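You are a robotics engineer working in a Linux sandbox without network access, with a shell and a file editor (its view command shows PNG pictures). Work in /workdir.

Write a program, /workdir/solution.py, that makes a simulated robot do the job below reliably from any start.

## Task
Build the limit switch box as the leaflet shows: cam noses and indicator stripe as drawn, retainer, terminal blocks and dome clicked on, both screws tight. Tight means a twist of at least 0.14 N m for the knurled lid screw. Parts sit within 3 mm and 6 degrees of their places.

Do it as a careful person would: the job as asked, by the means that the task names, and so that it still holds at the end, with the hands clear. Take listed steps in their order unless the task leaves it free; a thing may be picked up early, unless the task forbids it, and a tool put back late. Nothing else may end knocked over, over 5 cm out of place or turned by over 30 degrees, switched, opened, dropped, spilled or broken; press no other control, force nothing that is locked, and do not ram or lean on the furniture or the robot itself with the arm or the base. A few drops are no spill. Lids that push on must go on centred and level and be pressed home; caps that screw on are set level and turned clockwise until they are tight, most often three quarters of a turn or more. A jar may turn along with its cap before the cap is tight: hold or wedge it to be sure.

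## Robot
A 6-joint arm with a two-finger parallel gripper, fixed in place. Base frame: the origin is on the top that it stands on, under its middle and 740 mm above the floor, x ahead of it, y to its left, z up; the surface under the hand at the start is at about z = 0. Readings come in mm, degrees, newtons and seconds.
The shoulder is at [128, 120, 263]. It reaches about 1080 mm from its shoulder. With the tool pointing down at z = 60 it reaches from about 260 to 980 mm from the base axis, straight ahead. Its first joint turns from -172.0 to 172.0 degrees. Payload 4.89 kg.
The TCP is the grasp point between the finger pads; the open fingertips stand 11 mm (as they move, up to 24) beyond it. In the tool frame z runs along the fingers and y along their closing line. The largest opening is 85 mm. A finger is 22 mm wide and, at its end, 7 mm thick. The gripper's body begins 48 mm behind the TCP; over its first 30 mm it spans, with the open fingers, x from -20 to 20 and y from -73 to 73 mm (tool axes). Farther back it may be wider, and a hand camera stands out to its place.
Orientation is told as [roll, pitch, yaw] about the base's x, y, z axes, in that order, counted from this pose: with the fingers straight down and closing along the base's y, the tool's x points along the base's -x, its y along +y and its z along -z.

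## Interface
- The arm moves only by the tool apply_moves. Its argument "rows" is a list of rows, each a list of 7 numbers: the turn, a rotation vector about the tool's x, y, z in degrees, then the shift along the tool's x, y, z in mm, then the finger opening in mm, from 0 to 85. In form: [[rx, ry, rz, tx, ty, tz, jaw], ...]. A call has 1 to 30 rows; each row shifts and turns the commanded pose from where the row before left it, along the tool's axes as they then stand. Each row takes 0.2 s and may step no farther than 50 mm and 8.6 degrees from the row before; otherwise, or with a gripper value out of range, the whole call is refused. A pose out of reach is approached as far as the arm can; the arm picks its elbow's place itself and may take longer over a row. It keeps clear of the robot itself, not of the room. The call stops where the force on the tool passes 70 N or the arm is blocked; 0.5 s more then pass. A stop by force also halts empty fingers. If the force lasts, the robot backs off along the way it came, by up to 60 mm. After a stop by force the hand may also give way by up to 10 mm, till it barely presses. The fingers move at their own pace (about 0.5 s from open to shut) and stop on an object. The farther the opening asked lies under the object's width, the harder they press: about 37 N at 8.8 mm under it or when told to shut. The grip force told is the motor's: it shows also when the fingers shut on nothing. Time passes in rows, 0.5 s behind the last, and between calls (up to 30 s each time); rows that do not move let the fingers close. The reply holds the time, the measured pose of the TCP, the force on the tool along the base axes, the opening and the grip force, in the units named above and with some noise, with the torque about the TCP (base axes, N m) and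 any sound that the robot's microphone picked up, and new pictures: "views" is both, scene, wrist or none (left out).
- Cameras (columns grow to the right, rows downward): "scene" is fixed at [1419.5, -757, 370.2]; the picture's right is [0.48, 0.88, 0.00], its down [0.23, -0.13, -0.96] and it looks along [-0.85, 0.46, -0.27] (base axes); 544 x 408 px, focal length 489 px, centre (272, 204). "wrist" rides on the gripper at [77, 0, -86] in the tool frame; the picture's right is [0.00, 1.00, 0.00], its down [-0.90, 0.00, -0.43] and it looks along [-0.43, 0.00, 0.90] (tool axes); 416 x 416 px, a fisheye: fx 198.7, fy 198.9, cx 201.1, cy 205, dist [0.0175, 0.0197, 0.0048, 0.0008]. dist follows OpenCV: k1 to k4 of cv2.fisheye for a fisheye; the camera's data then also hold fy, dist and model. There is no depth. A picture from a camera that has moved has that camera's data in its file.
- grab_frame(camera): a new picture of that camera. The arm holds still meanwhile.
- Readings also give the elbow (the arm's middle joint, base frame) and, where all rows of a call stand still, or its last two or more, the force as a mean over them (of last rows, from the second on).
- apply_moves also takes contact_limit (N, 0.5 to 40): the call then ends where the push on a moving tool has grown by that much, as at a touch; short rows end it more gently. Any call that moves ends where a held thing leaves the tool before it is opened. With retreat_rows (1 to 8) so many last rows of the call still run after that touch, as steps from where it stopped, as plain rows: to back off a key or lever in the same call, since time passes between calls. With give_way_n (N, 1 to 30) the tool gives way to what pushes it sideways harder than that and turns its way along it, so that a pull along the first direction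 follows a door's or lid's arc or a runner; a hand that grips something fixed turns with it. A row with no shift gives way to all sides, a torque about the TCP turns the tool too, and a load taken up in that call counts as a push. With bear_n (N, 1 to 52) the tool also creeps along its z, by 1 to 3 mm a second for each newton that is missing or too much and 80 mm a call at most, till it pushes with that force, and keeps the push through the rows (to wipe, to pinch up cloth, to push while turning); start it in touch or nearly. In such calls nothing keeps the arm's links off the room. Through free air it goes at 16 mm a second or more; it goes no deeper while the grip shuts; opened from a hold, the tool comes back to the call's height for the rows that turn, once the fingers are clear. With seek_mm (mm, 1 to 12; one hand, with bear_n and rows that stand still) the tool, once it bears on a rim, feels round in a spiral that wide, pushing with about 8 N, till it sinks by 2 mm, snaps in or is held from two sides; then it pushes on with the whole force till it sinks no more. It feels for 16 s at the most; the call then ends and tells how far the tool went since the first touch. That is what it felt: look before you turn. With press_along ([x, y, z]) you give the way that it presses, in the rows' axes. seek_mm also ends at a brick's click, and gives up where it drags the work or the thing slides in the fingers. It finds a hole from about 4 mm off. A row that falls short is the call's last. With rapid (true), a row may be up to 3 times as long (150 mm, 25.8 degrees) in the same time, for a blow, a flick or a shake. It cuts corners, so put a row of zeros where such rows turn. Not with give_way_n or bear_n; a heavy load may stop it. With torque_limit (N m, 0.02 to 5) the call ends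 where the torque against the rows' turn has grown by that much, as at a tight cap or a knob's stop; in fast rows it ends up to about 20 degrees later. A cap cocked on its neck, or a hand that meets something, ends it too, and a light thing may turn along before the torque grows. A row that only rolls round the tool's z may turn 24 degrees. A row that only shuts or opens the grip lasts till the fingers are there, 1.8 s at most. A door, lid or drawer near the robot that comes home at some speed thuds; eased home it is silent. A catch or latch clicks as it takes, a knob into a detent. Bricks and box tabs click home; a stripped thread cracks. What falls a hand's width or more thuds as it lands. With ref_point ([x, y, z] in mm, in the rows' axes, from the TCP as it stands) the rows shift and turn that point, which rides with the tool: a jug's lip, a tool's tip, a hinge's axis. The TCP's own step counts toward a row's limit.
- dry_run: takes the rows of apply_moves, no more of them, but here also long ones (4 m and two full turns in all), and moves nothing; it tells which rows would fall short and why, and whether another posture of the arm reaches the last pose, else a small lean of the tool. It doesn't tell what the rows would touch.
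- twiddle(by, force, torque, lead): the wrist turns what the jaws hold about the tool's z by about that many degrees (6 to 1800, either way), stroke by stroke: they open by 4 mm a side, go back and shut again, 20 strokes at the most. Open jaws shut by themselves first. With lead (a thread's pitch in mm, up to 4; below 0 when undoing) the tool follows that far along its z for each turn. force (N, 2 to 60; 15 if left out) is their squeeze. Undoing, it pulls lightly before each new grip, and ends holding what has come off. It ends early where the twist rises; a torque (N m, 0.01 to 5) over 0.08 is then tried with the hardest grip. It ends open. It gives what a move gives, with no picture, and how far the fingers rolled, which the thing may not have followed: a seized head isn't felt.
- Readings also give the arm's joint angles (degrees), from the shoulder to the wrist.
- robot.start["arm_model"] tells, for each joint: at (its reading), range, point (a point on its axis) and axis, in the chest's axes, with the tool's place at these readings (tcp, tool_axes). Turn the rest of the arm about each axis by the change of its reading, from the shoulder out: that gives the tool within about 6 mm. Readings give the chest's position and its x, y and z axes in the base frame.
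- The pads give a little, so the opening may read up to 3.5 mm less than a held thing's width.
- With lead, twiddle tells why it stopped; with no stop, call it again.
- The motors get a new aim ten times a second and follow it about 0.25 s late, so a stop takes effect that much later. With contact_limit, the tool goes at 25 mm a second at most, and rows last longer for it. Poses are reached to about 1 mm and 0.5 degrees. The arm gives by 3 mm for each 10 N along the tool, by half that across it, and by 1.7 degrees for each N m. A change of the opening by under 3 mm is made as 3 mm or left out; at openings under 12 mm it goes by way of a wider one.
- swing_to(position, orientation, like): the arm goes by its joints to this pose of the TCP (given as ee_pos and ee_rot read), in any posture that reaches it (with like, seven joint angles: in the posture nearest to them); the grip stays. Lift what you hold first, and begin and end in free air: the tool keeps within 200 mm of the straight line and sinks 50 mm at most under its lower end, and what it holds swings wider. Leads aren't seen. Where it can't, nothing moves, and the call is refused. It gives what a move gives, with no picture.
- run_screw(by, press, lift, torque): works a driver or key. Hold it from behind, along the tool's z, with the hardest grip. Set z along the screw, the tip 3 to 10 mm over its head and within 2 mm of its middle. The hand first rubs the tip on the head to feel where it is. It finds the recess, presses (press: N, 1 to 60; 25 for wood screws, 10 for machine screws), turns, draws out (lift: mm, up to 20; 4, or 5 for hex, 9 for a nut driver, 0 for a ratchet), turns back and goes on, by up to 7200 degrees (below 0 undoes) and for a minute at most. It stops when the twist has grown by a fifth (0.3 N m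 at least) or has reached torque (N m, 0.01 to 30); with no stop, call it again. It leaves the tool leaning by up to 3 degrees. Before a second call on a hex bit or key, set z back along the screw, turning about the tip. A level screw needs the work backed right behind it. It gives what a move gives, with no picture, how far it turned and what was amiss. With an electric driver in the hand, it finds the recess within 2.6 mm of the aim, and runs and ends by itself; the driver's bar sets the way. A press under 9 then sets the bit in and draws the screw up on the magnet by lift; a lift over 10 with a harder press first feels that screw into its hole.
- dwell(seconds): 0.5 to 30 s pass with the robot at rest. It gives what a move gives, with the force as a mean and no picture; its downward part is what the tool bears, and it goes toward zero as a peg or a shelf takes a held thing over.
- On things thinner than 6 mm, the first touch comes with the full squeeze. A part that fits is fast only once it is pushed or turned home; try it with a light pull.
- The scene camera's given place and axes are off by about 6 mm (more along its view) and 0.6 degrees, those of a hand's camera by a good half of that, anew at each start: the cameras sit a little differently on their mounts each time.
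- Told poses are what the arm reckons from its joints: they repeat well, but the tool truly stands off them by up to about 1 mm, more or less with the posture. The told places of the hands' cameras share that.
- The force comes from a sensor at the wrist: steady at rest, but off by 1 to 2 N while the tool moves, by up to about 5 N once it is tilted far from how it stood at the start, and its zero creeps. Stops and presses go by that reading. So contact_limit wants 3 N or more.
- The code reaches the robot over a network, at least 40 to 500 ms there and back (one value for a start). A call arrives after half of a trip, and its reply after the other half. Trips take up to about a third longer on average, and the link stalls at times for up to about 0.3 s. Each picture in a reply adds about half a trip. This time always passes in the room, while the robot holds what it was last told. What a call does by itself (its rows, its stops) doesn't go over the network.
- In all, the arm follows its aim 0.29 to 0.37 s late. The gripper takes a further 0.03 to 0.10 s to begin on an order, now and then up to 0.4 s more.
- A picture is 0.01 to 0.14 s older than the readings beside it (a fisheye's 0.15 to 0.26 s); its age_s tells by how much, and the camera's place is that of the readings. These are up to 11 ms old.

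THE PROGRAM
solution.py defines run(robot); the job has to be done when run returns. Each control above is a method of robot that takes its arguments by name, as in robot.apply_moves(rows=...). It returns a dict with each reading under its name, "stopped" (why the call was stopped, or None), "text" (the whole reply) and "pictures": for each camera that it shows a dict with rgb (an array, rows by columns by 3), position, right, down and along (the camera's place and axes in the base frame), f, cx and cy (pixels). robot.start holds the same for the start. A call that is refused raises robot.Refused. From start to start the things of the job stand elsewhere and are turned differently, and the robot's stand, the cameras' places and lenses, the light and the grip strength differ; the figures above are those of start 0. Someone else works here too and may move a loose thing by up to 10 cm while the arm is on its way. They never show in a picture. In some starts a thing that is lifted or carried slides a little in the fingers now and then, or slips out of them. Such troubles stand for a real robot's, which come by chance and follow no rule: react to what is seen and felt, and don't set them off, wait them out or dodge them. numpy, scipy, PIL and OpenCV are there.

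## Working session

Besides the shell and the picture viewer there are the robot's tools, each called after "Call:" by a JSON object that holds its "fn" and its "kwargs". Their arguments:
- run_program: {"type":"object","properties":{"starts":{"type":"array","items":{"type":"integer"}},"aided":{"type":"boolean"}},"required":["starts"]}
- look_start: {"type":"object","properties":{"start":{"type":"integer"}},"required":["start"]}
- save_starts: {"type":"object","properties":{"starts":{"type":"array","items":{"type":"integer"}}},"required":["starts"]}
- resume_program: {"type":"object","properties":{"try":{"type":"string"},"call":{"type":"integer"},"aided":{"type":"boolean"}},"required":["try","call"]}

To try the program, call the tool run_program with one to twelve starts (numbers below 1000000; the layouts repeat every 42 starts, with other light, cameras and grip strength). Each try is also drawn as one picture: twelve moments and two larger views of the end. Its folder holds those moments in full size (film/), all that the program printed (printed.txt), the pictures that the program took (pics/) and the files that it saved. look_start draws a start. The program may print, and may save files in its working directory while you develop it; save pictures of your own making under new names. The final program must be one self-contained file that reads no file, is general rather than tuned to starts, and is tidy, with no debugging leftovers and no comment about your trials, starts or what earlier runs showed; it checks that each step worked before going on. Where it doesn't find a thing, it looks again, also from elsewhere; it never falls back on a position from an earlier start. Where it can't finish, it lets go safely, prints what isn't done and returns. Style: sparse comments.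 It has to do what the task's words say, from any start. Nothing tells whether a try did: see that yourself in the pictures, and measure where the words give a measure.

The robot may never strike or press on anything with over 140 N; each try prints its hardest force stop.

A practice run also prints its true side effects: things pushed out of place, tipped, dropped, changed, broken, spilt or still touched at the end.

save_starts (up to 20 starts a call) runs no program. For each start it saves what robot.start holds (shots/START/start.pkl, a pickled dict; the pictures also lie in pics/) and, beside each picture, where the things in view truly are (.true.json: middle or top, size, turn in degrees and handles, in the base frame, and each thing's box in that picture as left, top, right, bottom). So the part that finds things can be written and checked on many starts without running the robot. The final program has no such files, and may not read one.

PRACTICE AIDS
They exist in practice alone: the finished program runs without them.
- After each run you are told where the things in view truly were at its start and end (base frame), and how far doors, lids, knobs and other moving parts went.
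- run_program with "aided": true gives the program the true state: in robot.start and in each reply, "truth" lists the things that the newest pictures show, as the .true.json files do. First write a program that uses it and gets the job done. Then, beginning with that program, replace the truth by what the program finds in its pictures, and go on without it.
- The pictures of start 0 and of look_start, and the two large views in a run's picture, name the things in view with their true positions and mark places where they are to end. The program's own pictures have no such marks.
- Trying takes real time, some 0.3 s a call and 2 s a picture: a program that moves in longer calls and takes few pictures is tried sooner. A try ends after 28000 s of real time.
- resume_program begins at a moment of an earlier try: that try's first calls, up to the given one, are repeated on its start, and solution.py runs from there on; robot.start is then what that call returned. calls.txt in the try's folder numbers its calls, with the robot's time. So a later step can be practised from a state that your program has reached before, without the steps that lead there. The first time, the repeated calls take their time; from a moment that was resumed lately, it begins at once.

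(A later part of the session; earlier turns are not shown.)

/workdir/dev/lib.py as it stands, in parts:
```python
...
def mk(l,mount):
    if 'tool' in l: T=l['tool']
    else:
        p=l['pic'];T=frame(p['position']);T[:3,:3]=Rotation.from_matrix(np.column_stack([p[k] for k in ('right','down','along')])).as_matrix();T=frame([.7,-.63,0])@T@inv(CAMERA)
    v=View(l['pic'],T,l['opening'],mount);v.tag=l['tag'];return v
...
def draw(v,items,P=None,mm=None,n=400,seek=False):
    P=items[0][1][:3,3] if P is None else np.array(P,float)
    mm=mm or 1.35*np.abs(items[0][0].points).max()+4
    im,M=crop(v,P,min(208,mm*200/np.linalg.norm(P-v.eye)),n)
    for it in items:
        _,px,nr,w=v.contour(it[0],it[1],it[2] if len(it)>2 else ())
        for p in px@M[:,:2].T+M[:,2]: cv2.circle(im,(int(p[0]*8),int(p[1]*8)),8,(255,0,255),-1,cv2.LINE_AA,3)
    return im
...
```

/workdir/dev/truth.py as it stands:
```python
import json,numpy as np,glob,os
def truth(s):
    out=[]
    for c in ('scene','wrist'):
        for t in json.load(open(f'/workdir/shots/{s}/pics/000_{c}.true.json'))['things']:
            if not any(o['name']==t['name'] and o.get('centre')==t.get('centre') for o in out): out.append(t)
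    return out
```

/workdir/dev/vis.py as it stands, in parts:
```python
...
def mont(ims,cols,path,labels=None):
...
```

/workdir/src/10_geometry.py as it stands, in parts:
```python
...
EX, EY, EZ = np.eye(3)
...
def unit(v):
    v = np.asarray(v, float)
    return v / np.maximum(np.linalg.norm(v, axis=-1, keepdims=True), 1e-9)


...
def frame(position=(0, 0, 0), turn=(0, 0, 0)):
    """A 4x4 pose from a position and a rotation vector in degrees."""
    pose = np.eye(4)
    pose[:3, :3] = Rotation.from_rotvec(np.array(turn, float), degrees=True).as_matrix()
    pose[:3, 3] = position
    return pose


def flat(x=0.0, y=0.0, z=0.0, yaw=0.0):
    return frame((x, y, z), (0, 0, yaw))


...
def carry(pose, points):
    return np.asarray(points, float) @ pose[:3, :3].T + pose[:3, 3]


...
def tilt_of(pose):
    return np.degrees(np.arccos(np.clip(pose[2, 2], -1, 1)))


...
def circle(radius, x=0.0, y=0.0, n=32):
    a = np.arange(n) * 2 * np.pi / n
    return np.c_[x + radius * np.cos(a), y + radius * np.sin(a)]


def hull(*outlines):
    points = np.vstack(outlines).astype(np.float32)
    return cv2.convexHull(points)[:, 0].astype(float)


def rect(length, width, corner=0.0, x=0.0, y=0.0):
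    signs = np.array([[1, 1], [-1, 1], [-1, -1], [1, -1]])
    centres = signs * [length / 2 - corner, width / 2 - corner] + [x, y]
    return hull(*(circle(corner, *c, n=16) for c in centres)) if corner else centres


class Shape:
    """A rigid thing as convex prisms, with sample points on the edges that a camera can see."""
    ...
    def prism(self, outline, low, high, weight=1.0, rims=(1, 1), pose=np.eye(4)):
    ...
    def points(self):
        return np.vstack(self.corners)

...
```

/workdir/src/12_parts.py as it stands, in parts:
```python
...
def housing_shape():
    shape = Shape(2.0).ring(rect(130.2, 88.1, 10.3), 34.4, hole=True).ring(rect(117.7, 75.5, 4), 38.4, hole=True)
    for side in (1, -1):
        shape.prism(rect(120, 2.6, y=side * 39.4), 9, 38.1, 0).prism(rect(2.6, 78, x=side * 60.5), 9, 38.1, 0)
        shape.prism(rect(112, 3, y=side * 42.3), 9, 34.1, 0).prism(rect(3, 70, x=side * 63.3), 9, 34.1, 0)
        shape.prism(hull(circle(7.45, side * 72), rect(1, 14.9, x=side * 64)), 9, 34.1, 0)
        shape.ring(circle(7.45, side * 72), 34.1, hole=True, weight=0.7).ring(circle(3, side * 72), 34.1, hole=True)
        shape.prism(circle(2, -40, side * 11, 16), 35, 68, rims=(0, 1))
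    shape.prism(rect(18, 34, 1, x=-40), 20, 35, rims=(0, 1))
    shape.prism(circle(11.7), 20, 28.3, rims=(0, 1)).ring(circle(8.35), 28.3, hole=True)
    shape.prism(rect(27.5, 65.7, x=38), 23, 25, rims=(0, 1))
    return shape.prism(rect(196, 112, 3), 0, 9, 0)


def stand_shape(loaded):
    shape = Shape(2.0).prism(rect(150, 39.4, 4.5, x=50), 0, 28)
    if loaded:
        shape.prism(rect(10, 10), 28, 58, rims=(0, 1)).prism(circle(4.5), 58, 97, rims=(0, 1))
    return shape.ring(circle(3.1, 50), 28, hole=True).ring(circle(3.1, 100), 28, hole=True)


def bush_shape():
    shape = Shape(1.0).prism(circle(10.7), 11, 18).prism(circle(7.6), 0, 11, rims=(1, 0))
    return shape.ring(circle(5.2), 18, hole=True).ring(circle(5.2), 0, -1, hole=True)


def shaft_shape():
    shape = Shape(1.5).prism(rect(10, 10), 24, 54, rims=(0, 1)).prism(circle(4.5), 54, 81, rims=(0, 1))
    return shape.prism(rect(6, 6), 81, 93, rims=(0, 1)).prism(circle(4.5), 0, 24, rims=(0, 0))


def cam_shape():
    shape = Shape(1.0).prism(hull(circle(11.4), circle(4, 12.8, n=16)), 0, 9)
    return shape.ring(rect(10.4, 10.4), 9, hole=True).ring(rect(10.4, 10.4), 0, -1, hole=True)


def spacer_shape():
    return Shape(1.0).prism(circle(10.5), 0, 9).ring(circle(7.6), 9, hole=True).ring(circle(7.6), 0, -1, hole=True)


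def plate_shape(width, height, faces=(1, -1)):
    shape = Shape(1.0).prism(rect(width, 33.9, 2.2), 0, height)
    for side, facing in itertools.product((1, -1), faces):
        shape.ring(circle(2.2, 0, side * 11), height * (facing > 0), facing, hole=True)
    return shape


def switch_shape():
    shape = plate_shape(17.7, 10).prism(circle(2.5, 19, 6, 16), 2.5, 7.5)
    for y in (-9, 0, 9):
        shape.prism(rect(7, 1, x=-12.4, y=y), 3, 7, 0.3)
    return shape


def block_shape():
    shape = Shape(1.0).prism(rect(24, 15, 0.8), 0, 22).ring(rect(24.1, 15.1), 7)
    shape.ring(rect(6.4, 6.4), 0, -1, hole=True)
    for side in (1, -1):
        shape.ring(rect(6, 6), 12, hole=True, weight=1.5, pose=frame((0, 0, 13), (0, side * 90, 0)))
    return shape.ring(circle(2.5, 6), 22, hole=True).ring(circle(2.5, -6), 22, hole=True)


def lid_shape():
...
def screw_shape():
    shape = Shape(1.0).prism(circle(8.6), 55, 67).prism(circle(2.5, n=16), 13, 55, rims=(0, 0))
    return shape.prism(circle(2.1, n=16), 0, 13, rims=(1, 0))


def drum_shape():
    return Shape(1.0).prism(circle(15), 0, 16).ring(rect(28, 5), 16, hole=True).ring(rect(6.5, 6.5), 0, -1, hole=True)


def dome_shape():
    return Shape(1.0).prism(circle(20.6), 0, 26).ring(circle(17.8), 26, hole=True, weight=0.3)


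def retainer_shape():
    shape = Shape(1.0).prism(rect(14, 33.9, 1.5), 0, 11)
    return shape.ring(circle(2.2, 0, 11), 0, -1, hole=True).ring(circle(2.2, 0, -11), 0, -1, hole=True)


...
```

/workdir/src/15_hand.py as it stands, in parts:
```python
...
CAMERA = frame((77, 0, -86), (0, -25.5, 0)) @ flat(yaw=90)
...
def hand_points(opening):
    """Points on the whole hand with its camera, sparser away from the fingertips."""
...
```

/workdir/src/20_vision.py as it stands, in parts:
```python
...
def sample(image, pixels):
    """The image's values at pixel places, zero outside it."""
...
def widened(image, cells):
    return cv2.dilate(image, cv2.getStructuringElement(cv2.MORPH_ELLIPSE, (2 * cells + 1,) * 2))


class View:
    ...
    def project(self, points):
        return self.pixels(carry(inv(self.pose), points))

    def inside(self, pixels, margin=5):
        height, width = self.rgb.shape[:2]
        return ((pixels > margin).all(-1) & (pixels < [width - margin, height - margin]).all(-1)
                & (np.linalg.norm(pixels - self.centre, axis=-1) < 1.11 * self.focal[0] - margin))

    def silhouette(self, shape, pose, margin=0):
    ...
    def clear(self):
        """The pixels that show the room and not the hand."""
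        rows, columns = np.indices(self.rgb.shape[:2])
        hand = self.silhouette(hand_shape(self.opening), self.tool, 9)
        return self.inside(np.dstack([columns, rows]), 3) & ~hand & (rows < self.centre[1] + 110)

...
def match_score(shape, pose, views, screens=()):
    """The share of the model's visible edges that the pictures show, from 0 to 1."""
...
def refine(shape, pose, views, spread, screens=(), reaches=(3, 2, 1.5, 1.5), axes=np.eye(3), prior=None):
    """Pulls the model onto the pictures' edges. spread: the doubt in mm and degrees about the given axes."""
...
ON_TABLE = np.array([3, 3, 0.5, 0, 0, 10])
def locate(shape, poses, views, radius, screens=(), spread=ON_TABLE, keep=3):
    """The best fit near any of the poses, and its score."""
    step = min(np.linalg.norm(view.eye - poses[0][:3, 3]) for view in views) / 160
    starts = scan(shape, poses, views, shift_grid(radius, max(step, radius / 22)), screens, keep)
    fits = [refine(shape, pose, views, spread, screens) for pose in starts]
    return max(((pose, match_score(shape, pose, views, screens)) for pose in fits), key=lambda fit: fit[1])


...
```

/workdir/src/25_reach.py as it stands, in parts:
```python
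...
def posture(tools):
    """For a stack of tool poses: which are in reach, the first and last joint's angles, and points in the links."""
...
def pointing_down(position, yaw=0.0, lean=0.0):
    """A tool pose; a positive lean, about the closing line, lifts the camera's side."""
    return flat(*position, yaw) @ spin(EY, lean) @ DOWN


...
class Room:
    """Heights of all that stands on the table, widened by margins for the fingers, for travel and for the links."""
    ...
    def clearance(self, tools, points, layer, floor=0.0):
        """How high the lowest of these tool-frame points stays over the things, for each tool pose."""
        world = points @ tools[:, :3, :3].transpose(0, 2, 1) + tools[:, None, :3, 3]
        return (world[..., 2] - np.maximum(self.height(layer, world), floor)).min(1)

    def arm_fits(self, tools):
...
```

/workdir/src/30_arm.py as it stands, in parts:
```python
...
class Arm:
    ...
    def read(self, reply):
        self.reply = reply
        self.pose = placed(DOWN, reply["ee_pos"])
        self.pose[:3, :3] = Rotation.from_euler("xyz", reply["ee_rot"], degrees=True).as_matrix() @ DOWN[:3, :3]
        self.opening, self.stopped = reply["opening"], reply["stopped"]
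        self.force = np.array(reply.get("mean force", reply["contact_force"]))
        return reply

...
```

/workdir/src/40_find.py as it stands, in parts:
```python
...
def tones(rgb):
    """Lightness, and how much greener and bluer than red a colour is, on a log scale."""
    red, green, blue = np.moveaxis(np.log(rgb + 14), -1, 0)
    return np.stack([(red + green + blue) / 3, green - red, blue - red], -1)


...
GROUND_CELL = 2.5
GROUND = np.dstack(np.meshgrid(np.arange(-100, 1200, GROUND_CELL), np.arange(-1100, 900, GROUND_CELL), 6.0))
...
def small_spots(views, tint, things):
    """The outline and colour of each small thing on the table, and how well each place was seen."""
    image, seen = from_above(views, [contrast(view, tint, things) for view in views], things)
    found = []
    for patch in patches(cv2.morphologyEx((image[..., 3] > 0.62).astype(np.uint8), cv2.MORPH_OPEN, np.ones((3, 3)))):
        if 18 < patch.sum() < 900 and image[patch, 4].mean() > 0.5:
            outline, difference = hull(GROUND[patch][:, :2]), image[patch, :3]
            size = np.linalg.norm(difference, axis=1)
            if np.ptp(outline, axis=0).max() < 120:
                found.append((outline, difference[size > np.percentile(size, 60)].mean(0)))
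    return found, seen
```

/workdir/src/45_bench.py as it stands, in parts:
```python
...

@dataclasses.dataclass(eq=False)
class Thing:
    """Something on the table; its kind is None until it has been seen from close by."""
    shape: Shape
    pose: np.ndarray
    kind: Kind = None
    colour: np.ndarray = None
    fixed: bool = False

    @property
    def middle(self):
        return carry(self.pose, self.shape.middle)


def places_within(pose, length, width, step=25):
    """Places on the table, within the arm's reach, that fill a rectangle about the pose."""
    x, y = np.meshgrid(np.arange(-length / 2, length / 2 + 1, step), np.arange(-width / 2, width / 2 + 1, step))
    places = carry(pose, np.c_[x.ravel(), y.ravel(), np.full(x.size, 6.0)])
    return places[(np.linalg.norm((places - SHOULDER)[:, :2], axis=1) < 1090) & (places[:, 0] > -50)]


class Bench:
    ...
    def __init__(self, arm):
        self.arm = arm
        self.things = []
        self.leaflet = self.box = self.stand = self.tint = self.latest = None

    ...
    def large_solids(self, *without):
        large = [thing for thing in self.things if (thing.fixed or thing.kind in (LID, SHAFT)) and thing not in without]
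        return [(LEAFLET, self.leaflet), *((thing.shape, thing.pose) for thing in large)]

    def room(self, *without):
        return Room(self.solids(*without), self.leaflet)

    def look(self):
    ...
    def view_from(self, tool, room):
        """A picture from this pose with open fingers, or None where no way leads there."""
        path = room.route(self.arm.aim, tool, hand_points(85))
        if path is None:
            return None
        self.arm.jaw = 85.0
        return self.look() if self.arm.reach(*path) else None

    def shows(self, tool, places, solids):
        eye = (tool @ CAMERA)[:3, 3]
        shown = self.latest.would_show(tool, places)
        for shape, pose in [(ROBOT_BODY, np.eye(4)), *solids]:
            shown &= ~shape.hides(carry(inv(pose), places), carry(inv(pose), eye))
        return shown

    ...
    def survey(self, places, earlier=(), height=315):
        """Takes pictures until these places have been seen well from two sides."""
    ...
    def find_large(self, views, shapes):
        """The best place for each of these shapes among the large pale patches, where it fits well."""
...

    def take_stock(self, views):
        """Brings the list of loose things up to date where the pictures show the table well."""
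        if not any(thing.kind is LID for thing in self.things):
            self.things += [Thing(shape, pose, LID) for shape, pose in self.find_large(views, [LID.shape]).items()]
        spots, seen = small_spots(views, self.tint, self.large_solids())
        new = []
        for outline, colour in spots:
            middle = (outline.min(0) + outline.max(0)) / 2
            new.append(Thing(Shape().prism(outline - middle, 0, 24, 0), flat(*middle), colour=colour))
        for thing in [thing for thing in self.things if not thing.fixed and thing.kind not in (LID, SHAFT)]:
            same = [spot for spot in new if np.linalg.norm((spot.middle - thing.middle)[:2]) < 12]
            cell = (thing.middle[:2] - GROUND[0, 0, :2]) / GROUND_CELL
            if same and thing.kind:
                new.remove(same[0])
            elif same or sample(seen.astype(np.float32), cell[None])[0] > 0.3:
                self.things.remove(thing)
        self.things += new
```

View /workdir/v/a.jpg

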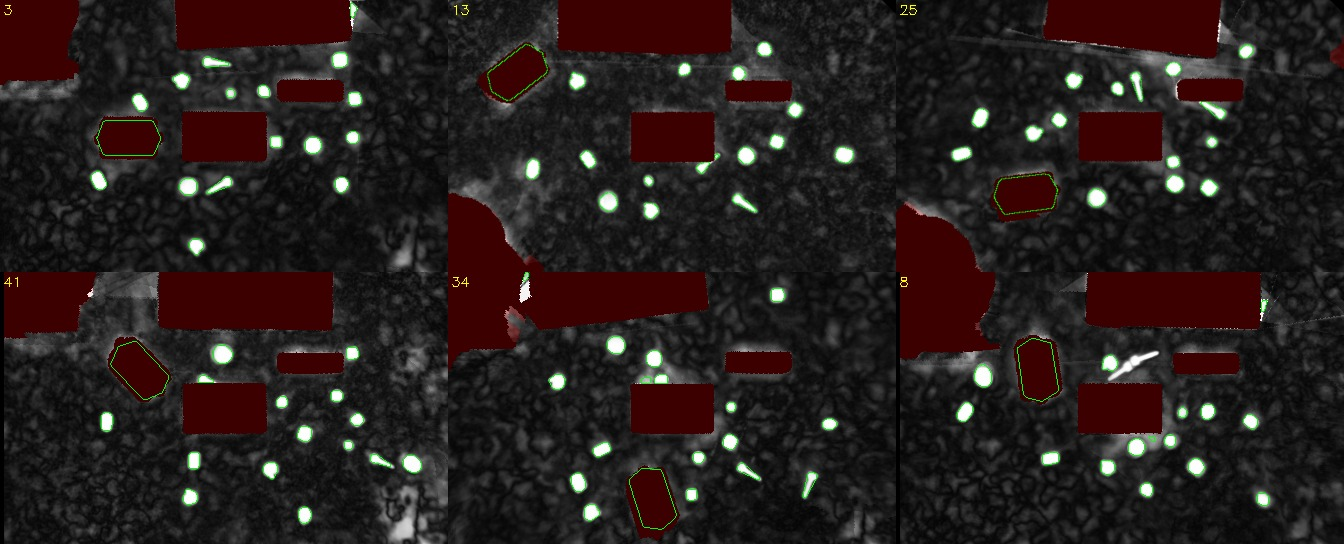

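```bash
cd /workdir; cat > src/13_kinds.py <<'E'


UPRIGHT, UPSIDE_DOWN, ON_SIDE, ON_END = (0, 0, 0), (180, 0, 0), (90, 0, 0), (0, 90, 0)


@dataclasses.dataclass(eq=False)
class Kind:
    """A sort of part."""
    name: str
    shape: Shape
    period: float           # the turn about its axis that maps it onto itself; 0 if it is round
    held: tuple             # the heights between which the pads can hold it
    colour: tuple           # its tones less those of the table
    rests: tuple            # the turns in which it can lie
    round_grip: bool = False
    lowest: float = 1.5     # how far down the fingertips may go when it is upright
    squeeze: float = 85.0   # how far under its width the fingers are told to close

    @property
    def core(self):
        return np.linspace(*self.held, 12)[:, None] * EZ

    def mismatch(self, colour):
        spread = np.array([0.16, 0.05, 0.07]) + 0.13 * np.abs(self.colour)
        return np.linalg.norm((colour - np.array(self.colour)) / spread)

    def resting(self, turn):
        """The poses, with the middle over the origin, in which it may lie with this turn."""
        pose = frame(turn=turn)
        pose[:3, 3] = -np.r_[carry(pose, self.shape.middle)[:2], carry(pose, self.shape.points)[:, 2].min()]
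        period = self.period if abs(pose[2, 2]) > 0.99 else 360
        step = 6 if np.ptp(carry(pose, self.shape.points)[:, :2], axis=0).max() > 50 else 10
        return [flat(yaw=yaw) @ pose for yaw in np.arange(0, period or 1, step)]


BUSH = Kind("bush", bush_shape(), 0, (11, 18), (-0.14, -0.29, -0.84), (UPRIGHT, UPSIDE_DOWN, (74, 0, 0)), True)
SHAFT = Kind("shaft", shaft_shape(), 90, (58, 81), (0.15, -0.14, -0.25), (ON_SIDE,), True, 58)
RED_CAM = Kind("red cam", cam_shape(), 360, (0, 9), (-0.3, -0.85, -0.98), (UPRIGHT, ON_SIDE))
GREEN_CAM = Kind("green cam", cam_shape(), 360, (0, 9), (-0.34, 0.44, -0.04), (UPRIGHT, ON_SIDE))
SPACER = Kind("spacer", spacer_shape(), 0, (0, 9), (-0.71, -0.1, -0.16), (UPRIGHT, ON_SIDE), True)
SWITCH = Kind("microswitch", switch_shape(), 360, (0, 10), (-0.52, -0.18, -0.3),
              (UPRIGHT, UPSIDE_DOWN, ON_SIDE, (-90, 0, 0)))
INSULATOR = Kind("insulator", plate_shape(18, 8), 180, (0, 8), (0.5, -0.18, -0.34), (UPRIGHT, ON_SIDE, ON_END))
RETAINER = Kind("retainer", retainer_shape(), 180, (0, 11), (0.06, -0.56, -0.98),
                (UPRIGHT, UPSIDE_DOWN, ON_SIDE, ON_END))
BLUE_BLOCK, YELLOW_BLOCK, GREY_BLOCK = (
    Kind(f"{name} terminal block", block_shape(), 180, (6, 20), colour, (ON_SIDE, UPRIGHT, ON_END, UPSIDE_DOWN))
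    for name, colour in (("blue", (-0.12, 0.14, 0.5)), ("yellow", (0.16, -0.23, -1.02)), ("grey", (0.03, -0.14, -0.24))))
LID = Kind("lid", lid_shape(), 180, (50, 59), (0.45, -0.16, -0.3), (UPRIGHT,), True, 50.5)
SCREW = Kind("lid screw", screw_shape(), 0, (55, 67), (0.15, -0.14, -0.25), ((83.3, 0, 0), (93, 0, 0), (74, 0, 0)), True, 52)
DRUM = Kind("indicator drum", drum_shape(), 180, (0, 16), (0.07, -0.23, -1.04), (UPRIGHT, UPSIDE_DOWN, ON_SIDE), True)
DOME = Kind("dome", dome_shape(), 0, (6, 26), (0.33, -0.12, -0.24), (UPRIGHT, ON_SIDE), True, squeeze=5)
SMALL_KINDS = (BUSH, SHAFT, RED_CAM, GREEN_CAM, SPACER, SWITCH, INSULATOR, RETAINER, BLUE_BLOCK, YELLOW_BLOCK,
               GREY_BLOCK, SCREW, DRUM, DOME)
HOUSING, STAND, LOADED_STAND = housing_shape(), stand_shape(False), stand_shape(True)
SHAFT_IN_STAND = flat(z=4)


@dataclasses.dataclass(eq=False)
class Step:
    """One part of the leaflet's plan; places are in the box frame."""
    kind: Kind
    seat: np.ndarray
    entry: float            # how far over its seat it first meets something
    tips: float             # the fingertips' height on the part
    hands: tuple = (0, 180)  # the yaws of the hand for which there is room at the seat
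    press_fit: float = 0.0  # the last stretch, which takes force
    clicks: bool = False


ANY_HAND = tuple(range(0, 360, 30))
STEPS = [
    Step(BUSH, flat(z=17.2), 12, 11.5, press_fit=7),
    Step(SHAFT, flat(z=11.5), 25, 58, ANY_HAND),
    Step(RED_CAM, flat(z=35.7, yaw=180), 69, 1.5),
    Step(SPACER, flat(z=44.7), 60, 1.5),
    Step(GREEN_CAM, flat(z=53.7, yaw=-90), 51, 1.5, (90, 270)),
    Step(SWITCH, flat(-40, 0, 35), 33, 1.5),
    Step(INSULATOR, flat(-40, 0, 45), 23, 1.5),
    Step(SWITCH, flat(-40, 0, 53), 15, 1.5),
    Step(RETAINER, flat(-40, 0, 63), 5, 1.5, (0, 90, 180, 270), 3, True),
    Step(BLUE_BLOCK, flat(38, 0, 25), 5, 9, (0, 180), 3, True),
    Step(YELLOW_BLOCK, flat(38, -22, 25), 5, 14.5, (90, 270), 3, True),
    Step(GREY_BLOCK, flat(38, 22, 25), 5, 14.5, (90, 270), 3, True),
    Step(LID, flat(z=34.5), 70, 50.5, ANY_HAND),
    Step(SCREW, flat(-72, 0, 34), 46, 56.5, ANY_HAND),
    Step(SCREW, flat(72, 0, 34), 46, 56.5, ANY_HAND),
    Step(DRUM, flat(z=94.5), 10, 3, ANY_HAND),
    Step(DOME, flat(z=83.5), 28, 10, ANY_HAND, 5, True),
]
E
python3 - <<'E'
p='/workdir/src/12_parts.py';s=open(p).read()
s=s.replace('''    return shape.prism(rect(196, 112, 3), 0, 9, 0)
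''','''    for x, y in itertools.product((86, -86), (44, -44)):
        shape.prism(circle(8.5, x, y, 8), 9, 15, 0)
    return shape.prism(rect(122, 80), 9, 20, 0).prism(rect(90, 8, y=-46), 12, 30, 0)
''')
s=s.replace('''def stand_shape(''','''FIXTURE_PLATE = Shape().prism(rect(196, 112, 3), 0, 9, 0)


def stand_shape(''')
open(p,'w').write(s)

p='/workdir/src/40_find.py';s=open(p).read()
s=s.replace('''        if 18 < patch.sum() < 900 and image[patch, 4].mean() > 0.5:
            outline, difference = hull(GROUND[patch][:, :2]), image[patch, :3]
            size = np.linalg.norm(difference, axis=1)
            if np.ptp(outline, axis=0).max() < 120:
                found.append((outline, difference[size > np.percentile(size, 60)].mean(0)))
    return found, seen
''','''        if 18 < patch.sum() < 1200 and image[patch, 4].mean() > 0.5:
            outline, difference = hull(GROUND[patch][:, :2]), image[patch, :3]
            size = np.linalg.norm(difference, axis=1)
            colour = difference[size > np.percentile(size, 60)].mean(0)
            if np.ptp(outline, axis=0).max() < 170 and (np.linalg.norm(colour[1:]) > 0.18 or colour[0] < -0.5):
                found.append((outline, colour))
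    return found, seen


def colour_of(shape, pose, views):
    """The tones of a thing in close pictures, less those of the table around it."""
    differences = []
    for view in views:
        mask = view.silhouette(shape, pose).astype(np.uint8)
        within = (cv2.erode(mask, np.ones((3, 3))) > 0) & view.clear
        around = (widened(mask, 28) > widened(mask, 14)) & view.clear
        if within.any() and around.any():
            colours = tones(view.smooth)
            ground = colours[around]
            ground = np.median(ground[ground[:, 2] >= np.median(ground[:, 2])], axis=0)
            differences.append(np.median(colours[within], axis=0) - ground)
    return np.mean(differences, axis=0) if differences else np.zeros(3)


FREE = np.array([2, 2, 3, 5, 5, 5])


def best_lie(kind, place, radius, views, screens):
    """How a part of this kind would lie near this place to look like the pictures, and how well it would."""
    fits = []
    for rank, turn in enumerate(kind.rests):
        poses = [frame(place) @ pose for pose in kind.resting(turn)]
        pose, score = locate(kind.shape, poses, views, radius, screens, keep=4)
        fits.append((pose, score - 0.03 * (rank > 0)))
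    pose, score = max(fits, key=lambda fit: fit[1])
    # It may lie askew on something else.
    askew = refine(kind.shape, pose, views, FREE, screens, reaches=(5, 4, 3, 2, 1.5))
    askew_score = match_score(kind.shape, askew, views, screens) - (0.02 if kind is SCREW else 0.12)
    return (askew, askew_score) if askew_score > score else (pose, score)
''')
open(p,'w').write(s)

p='/workdir/src/45_bench.py';s=open(p).read()
s=s.replace('''    fixed: bool = False

''','''    fixed: bool = False
    score: float = 0.0

''')
s=s.replace('''        self.things = []
''','''        self.things, self.blanks = [], []
''')
s=s.replace('''        return Room(self.solids(*without), self.leaflet)
''','''        plate = [(FIXTURE_PLATE, self.box.pose)] if self.box else []
        return Room(self.solids(*without) + plate, self.leaflet)
''')
i=s.index('    def take_stock(')
s=s[:i]+'''    def take_stock(self, views, around=None):
        """Brings the list of loose things up to date where the pictures show the table well, or just around a thing."""
        if not any(thing.kind is LID for thing in self.things):
            self.things += [Thing(shape, pose, LID) for shape, pose in self.find_large(views, [LID.shape]).items()]
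        masked = self.large_solids(around) + ([(around.shape, around.pose)] if around else [])
        spots, seen = small_spots(views, self.tint, masked)
        new = []
        for outline, colour in spots:
            middle = (outline.min(0) + outline.max(0)) / 2
            new.append(Thing(Shape().prism(outline - middle, 0, 24, 0), flat(*middle), colour=colour))
        old = [thing for thing in self.things if not thing.fixed and thing.kind not in (LID, SHAFT) and thing is not around]
        if around:
            new, old = ([thing for thing in group if thing.beside(around) < reach] for group, reach in ((new, 80), (old, 95)))
        for thing in old:
            same = [spot for spot in new if spot.beside(thing) < 12]
            cell = (thing.middle[:2] - GROUND[0, 0, :2]) / GROUND_CELL
            if same and (thing.kind or around):
                new.remove(same[0])
            elif same or sample(seen.astype(np.float32), cell[None])[0] > 0.3 and not around:
                self.things.remove(thing)
        self.things += new

    def look_closely(self, thing, count=2):
        """Pictures of a thing from close by and from different sides."""
        room, solids, target = self.room(), self.large_solids(thing), thing.middle
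        corners = carry(thing.pose, thing.shape.points)
        corners = np.vstack([target, corners[corners[:, :2].argmin(0)], corners[corners[:, :2].argmax(0)]])
        corners[:, 2] = target[2] + 3
        options = list(itertools.product(range(0, 360, 20), (-30, -15, 0, 15, 30, 45), (67, 100, 150, 220)))
        tools = np.array([pointing_down(target, yaw, lean) @ frame((-55, 0, -back)) for yaw, lean, back in options])
        costs = np.array([0.7 * abs(lean + 12) + 0.5 * back for _, lean, back in options])
        free = room.arm_fits(tools) & (room.clearance(tools, hand_points(85), room.roomy, room.UNSEEN_HEIGHT) > 8)
        tools, costs, views = tools[free], costs[free], []
        costs += 150 * np.array([1 - self.shows(tool, corners, solids).mean() for tool in tools])
        sights = unit((tools @ CAMERA)[:, :3, 3] - target)
        for _ in range(count + 6):
            if len(views) == count or not np.isfinite(costs).any():
                break
            best = (costs + 0.05 * np.abs(posture(tools)[2] - posture(self.arm.aim[None])[2])).argmin()
            view = self.view_from(tools[best], room)
            spread = np.degrees(np.arccos(np.minimum(sights @ sights[best], 1)))
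            costs += np.where(spread < 5, np.inf, 2.5 * np.maximum(40 - spread, 0))
            views += [view] if view else []
        return views

    def examine(self, thing, wanted):
        """Works out what a thing is and how it lies; returns the pictures, or nothing where no part fits them."""
        views = self.look_closely(thing)
        if not views:
            raise OutOfReach(f"the {wanted.name} can't be reached")
        screens, place = self.large_solids(thing), np.r_[thing.middle[:2], self.box.pose[2, 3]]
        if thing.kind:
            fits = {thing.kind: locate(thing.shape, [thing.pose], views, 10, screens, ON_TABLE + [0, 0, 0.5, 0, 0, 0])}
            kinds, radius = [thing.kind] if fits[thing.kind][1] < 0.45 else [], 22
        else:
            fits, radius = {}, np.ptp(thing.shape.points[:, :2], axis=0).max() * 0.4 + 4
            kinds = [kind for kind in SMALL_KINDS if kind is wanted or kind.mismatch(thing.colour) < 2.5]
        for kind in kinds:
            fit = best_lie(kind, place, radius, views, screens)
            fits[kind] = max(fit, fits.get(kind, fit), key=lambda fit: fit[1])
        ratings = {kind: score - 0.04 * max(0, kind.mismatch(colour_of(kind.shape, pose, views)) - 3)
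                   for kind, (pose, score) in fits.items()}
        kind = max(ratings, key=ratings.get)
        if ratings[kind] < 0.33:
            return None
        thing.kind, thing.shape, (thing.pose, thing.score) = kind, kind.shape, fits[kind]
        self.take_stock(views, around=thing)
        return views

    def search(self, place, size=300):
        self.take_stock(self.survey(places_within(frame(place * [1, 1, 0]), size, size), height=280))

    def find(self, kind):
        """A loose part of this kind, freshly seen from close by."""
        def doubt(thing):
            misses = sum(np.linalg.norm((thing.middle - place)[:2]) < 15 for place in self.blanks)
            return 3 * misses + (0 if thing.kind else 0.1 + kind.mismatch(thing.colour))

        searches = [(1080, 680, 315), (1400, 1000, 360), (1100, 750, 240)]
        for _ in range(14):
            thing = min((t for t in self.things if not t.fixed and t.kind in (None, kind)), key=doubt, default=None)
            if searches and (thing is None or doubt(thing) > 13 - 3 * len(searches)):
                length, width, height = searches.pop(0)
                self.take_stock(self.survey(places_within(self.box.pose, length, width), height=height))
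            elif thing is None:
                break
            elif not self.examine(thing, kind):
                self.blanks.append(thing.middle)
                self.things.remove(thing)
                self.search(thing.middle)
            elif thing.kind is kind:
                return thing
        raise OutOfReach(f"the {kind.name} was not found")
'''
s=s.replace('''        return carry(self.pose, self.shape.middle)

''','''        return carry(self.pose, self.shape.middle)

    def beside(self, other):
        return np.linalg.norm((self.middle - other.middle)[:2])

''')
s=s.replace('''@dataclasses.dataclass(eq=False)
class Thing:''','''class OutOfReach(Stuck):
    """The arm finds no free way to a part."""


@dataclasses.dataclass(eq=False)
class Thing:''')
open(p,'w').write(s)
E
cat > /tmp/t.py <<'E'
exec(open('/workdir/dev/lib.py').read())
from truth import truth
Z={}
for s in range(42):
    for t in truth(s): Z.setdefault(t['name'],{}).setdefault(t['centre'][2],[]).append(s)
for n,z in Z.items(): print(n,{k:(v if len(v)<6 else len(v)) for k,v in z.items()})
L=pickle.load(open('runs/007_start6/log.pkl','rb'));M=frame([4.25,4.0,2.7],[-.15,-.15,.14]);V=[mk(l,M) for l in L if 'fy' in l['pic']]
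ims=[]
for k,P in ((GREY_BLOCK,(782,-406,8)),(BLUE_BLOCK,(685,-307,8)),(SCREW,(827,-260,6)),(DRUM,(915,-131,8)),(DOME,(499,-433,13))):
    P=np.array(P,float);ok=[v for v in V if (lambda p:v.inside(p,25)[0] and v.clear[int(p[0,1]),int(p[0,0])])(v.project(P[None]))]
    ok.sort(key=lambda v:abs(np.linalg.norm(v.eye-P)-120));vs=ok[:2];t=time.time()
    pose,sc=best_lie(k,P*[1,1,0]+[3,-4,-.5],16,vs,[]);c=colour_of(k.shape,pose,vs)
    print(k.name,[int(np.linalg.norm(v.eye-P)) for v in vs],carry(pose,k.shape.middle),round(tilt_of(pose)),round(sc,2),c,round(k.mismatch(c),1),round(time.time()-t,1))
    ims+=[draw(v,[(k.shape,pose)],P=P,mm=45 if k is SCREW else 28,n=300) for v in vs]
mont(ims,5,'v/a.jpg')
E
python3 /tmp/t.py
```

```text
shaft bush {9.0: 42}
cam shaft {51.0: 42}
red cam {5.0: 41}
cam spacer {5.0: 42}
green cam {5.0: 42}
microswitch {5.0: 84}
switch insulator {4.0: 41}
switch box lid {30.0: 42}
indicator drum {8.0: 42}
switch retainer {6.0: 42}
grey terminal block {8.0: 42}
blue terminal block {8.0: 42}
yellow terminal block {8.0: 42}
knurled lid screw {6.0: 80, 7.0: [8], 11.0: [10, 41], 13.0: [36]}
clear dome {13.0: [2, 20]}
grey terminal block [110, 106] [ 782.2  -406.29    7.18] 90 0.54 [ 0.05 -0.16 -0.29] 0.6 1.5
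blue terminal block [110, 171] [ 684.52 -307.08    6.95] 90 0.64 [0.04 0.12 0.54] 1.0 1.7
lid screw [186, 189] [ 826.56 -262.76    8.27] 85 0.59 [ 0.36 -0.15 -0.29] 1.2 1.0
indicator drum [130, 103] [ 915.06 -131.72    7.05] 0 0.84 [ 0.17 -0.27 -1.17] 1.0 1.0
dome [105, 67] [ 499.24 -433.35   10.85] 0 0.67 [ 0.34 -0.14 -0.27] 0.4 0.5
```

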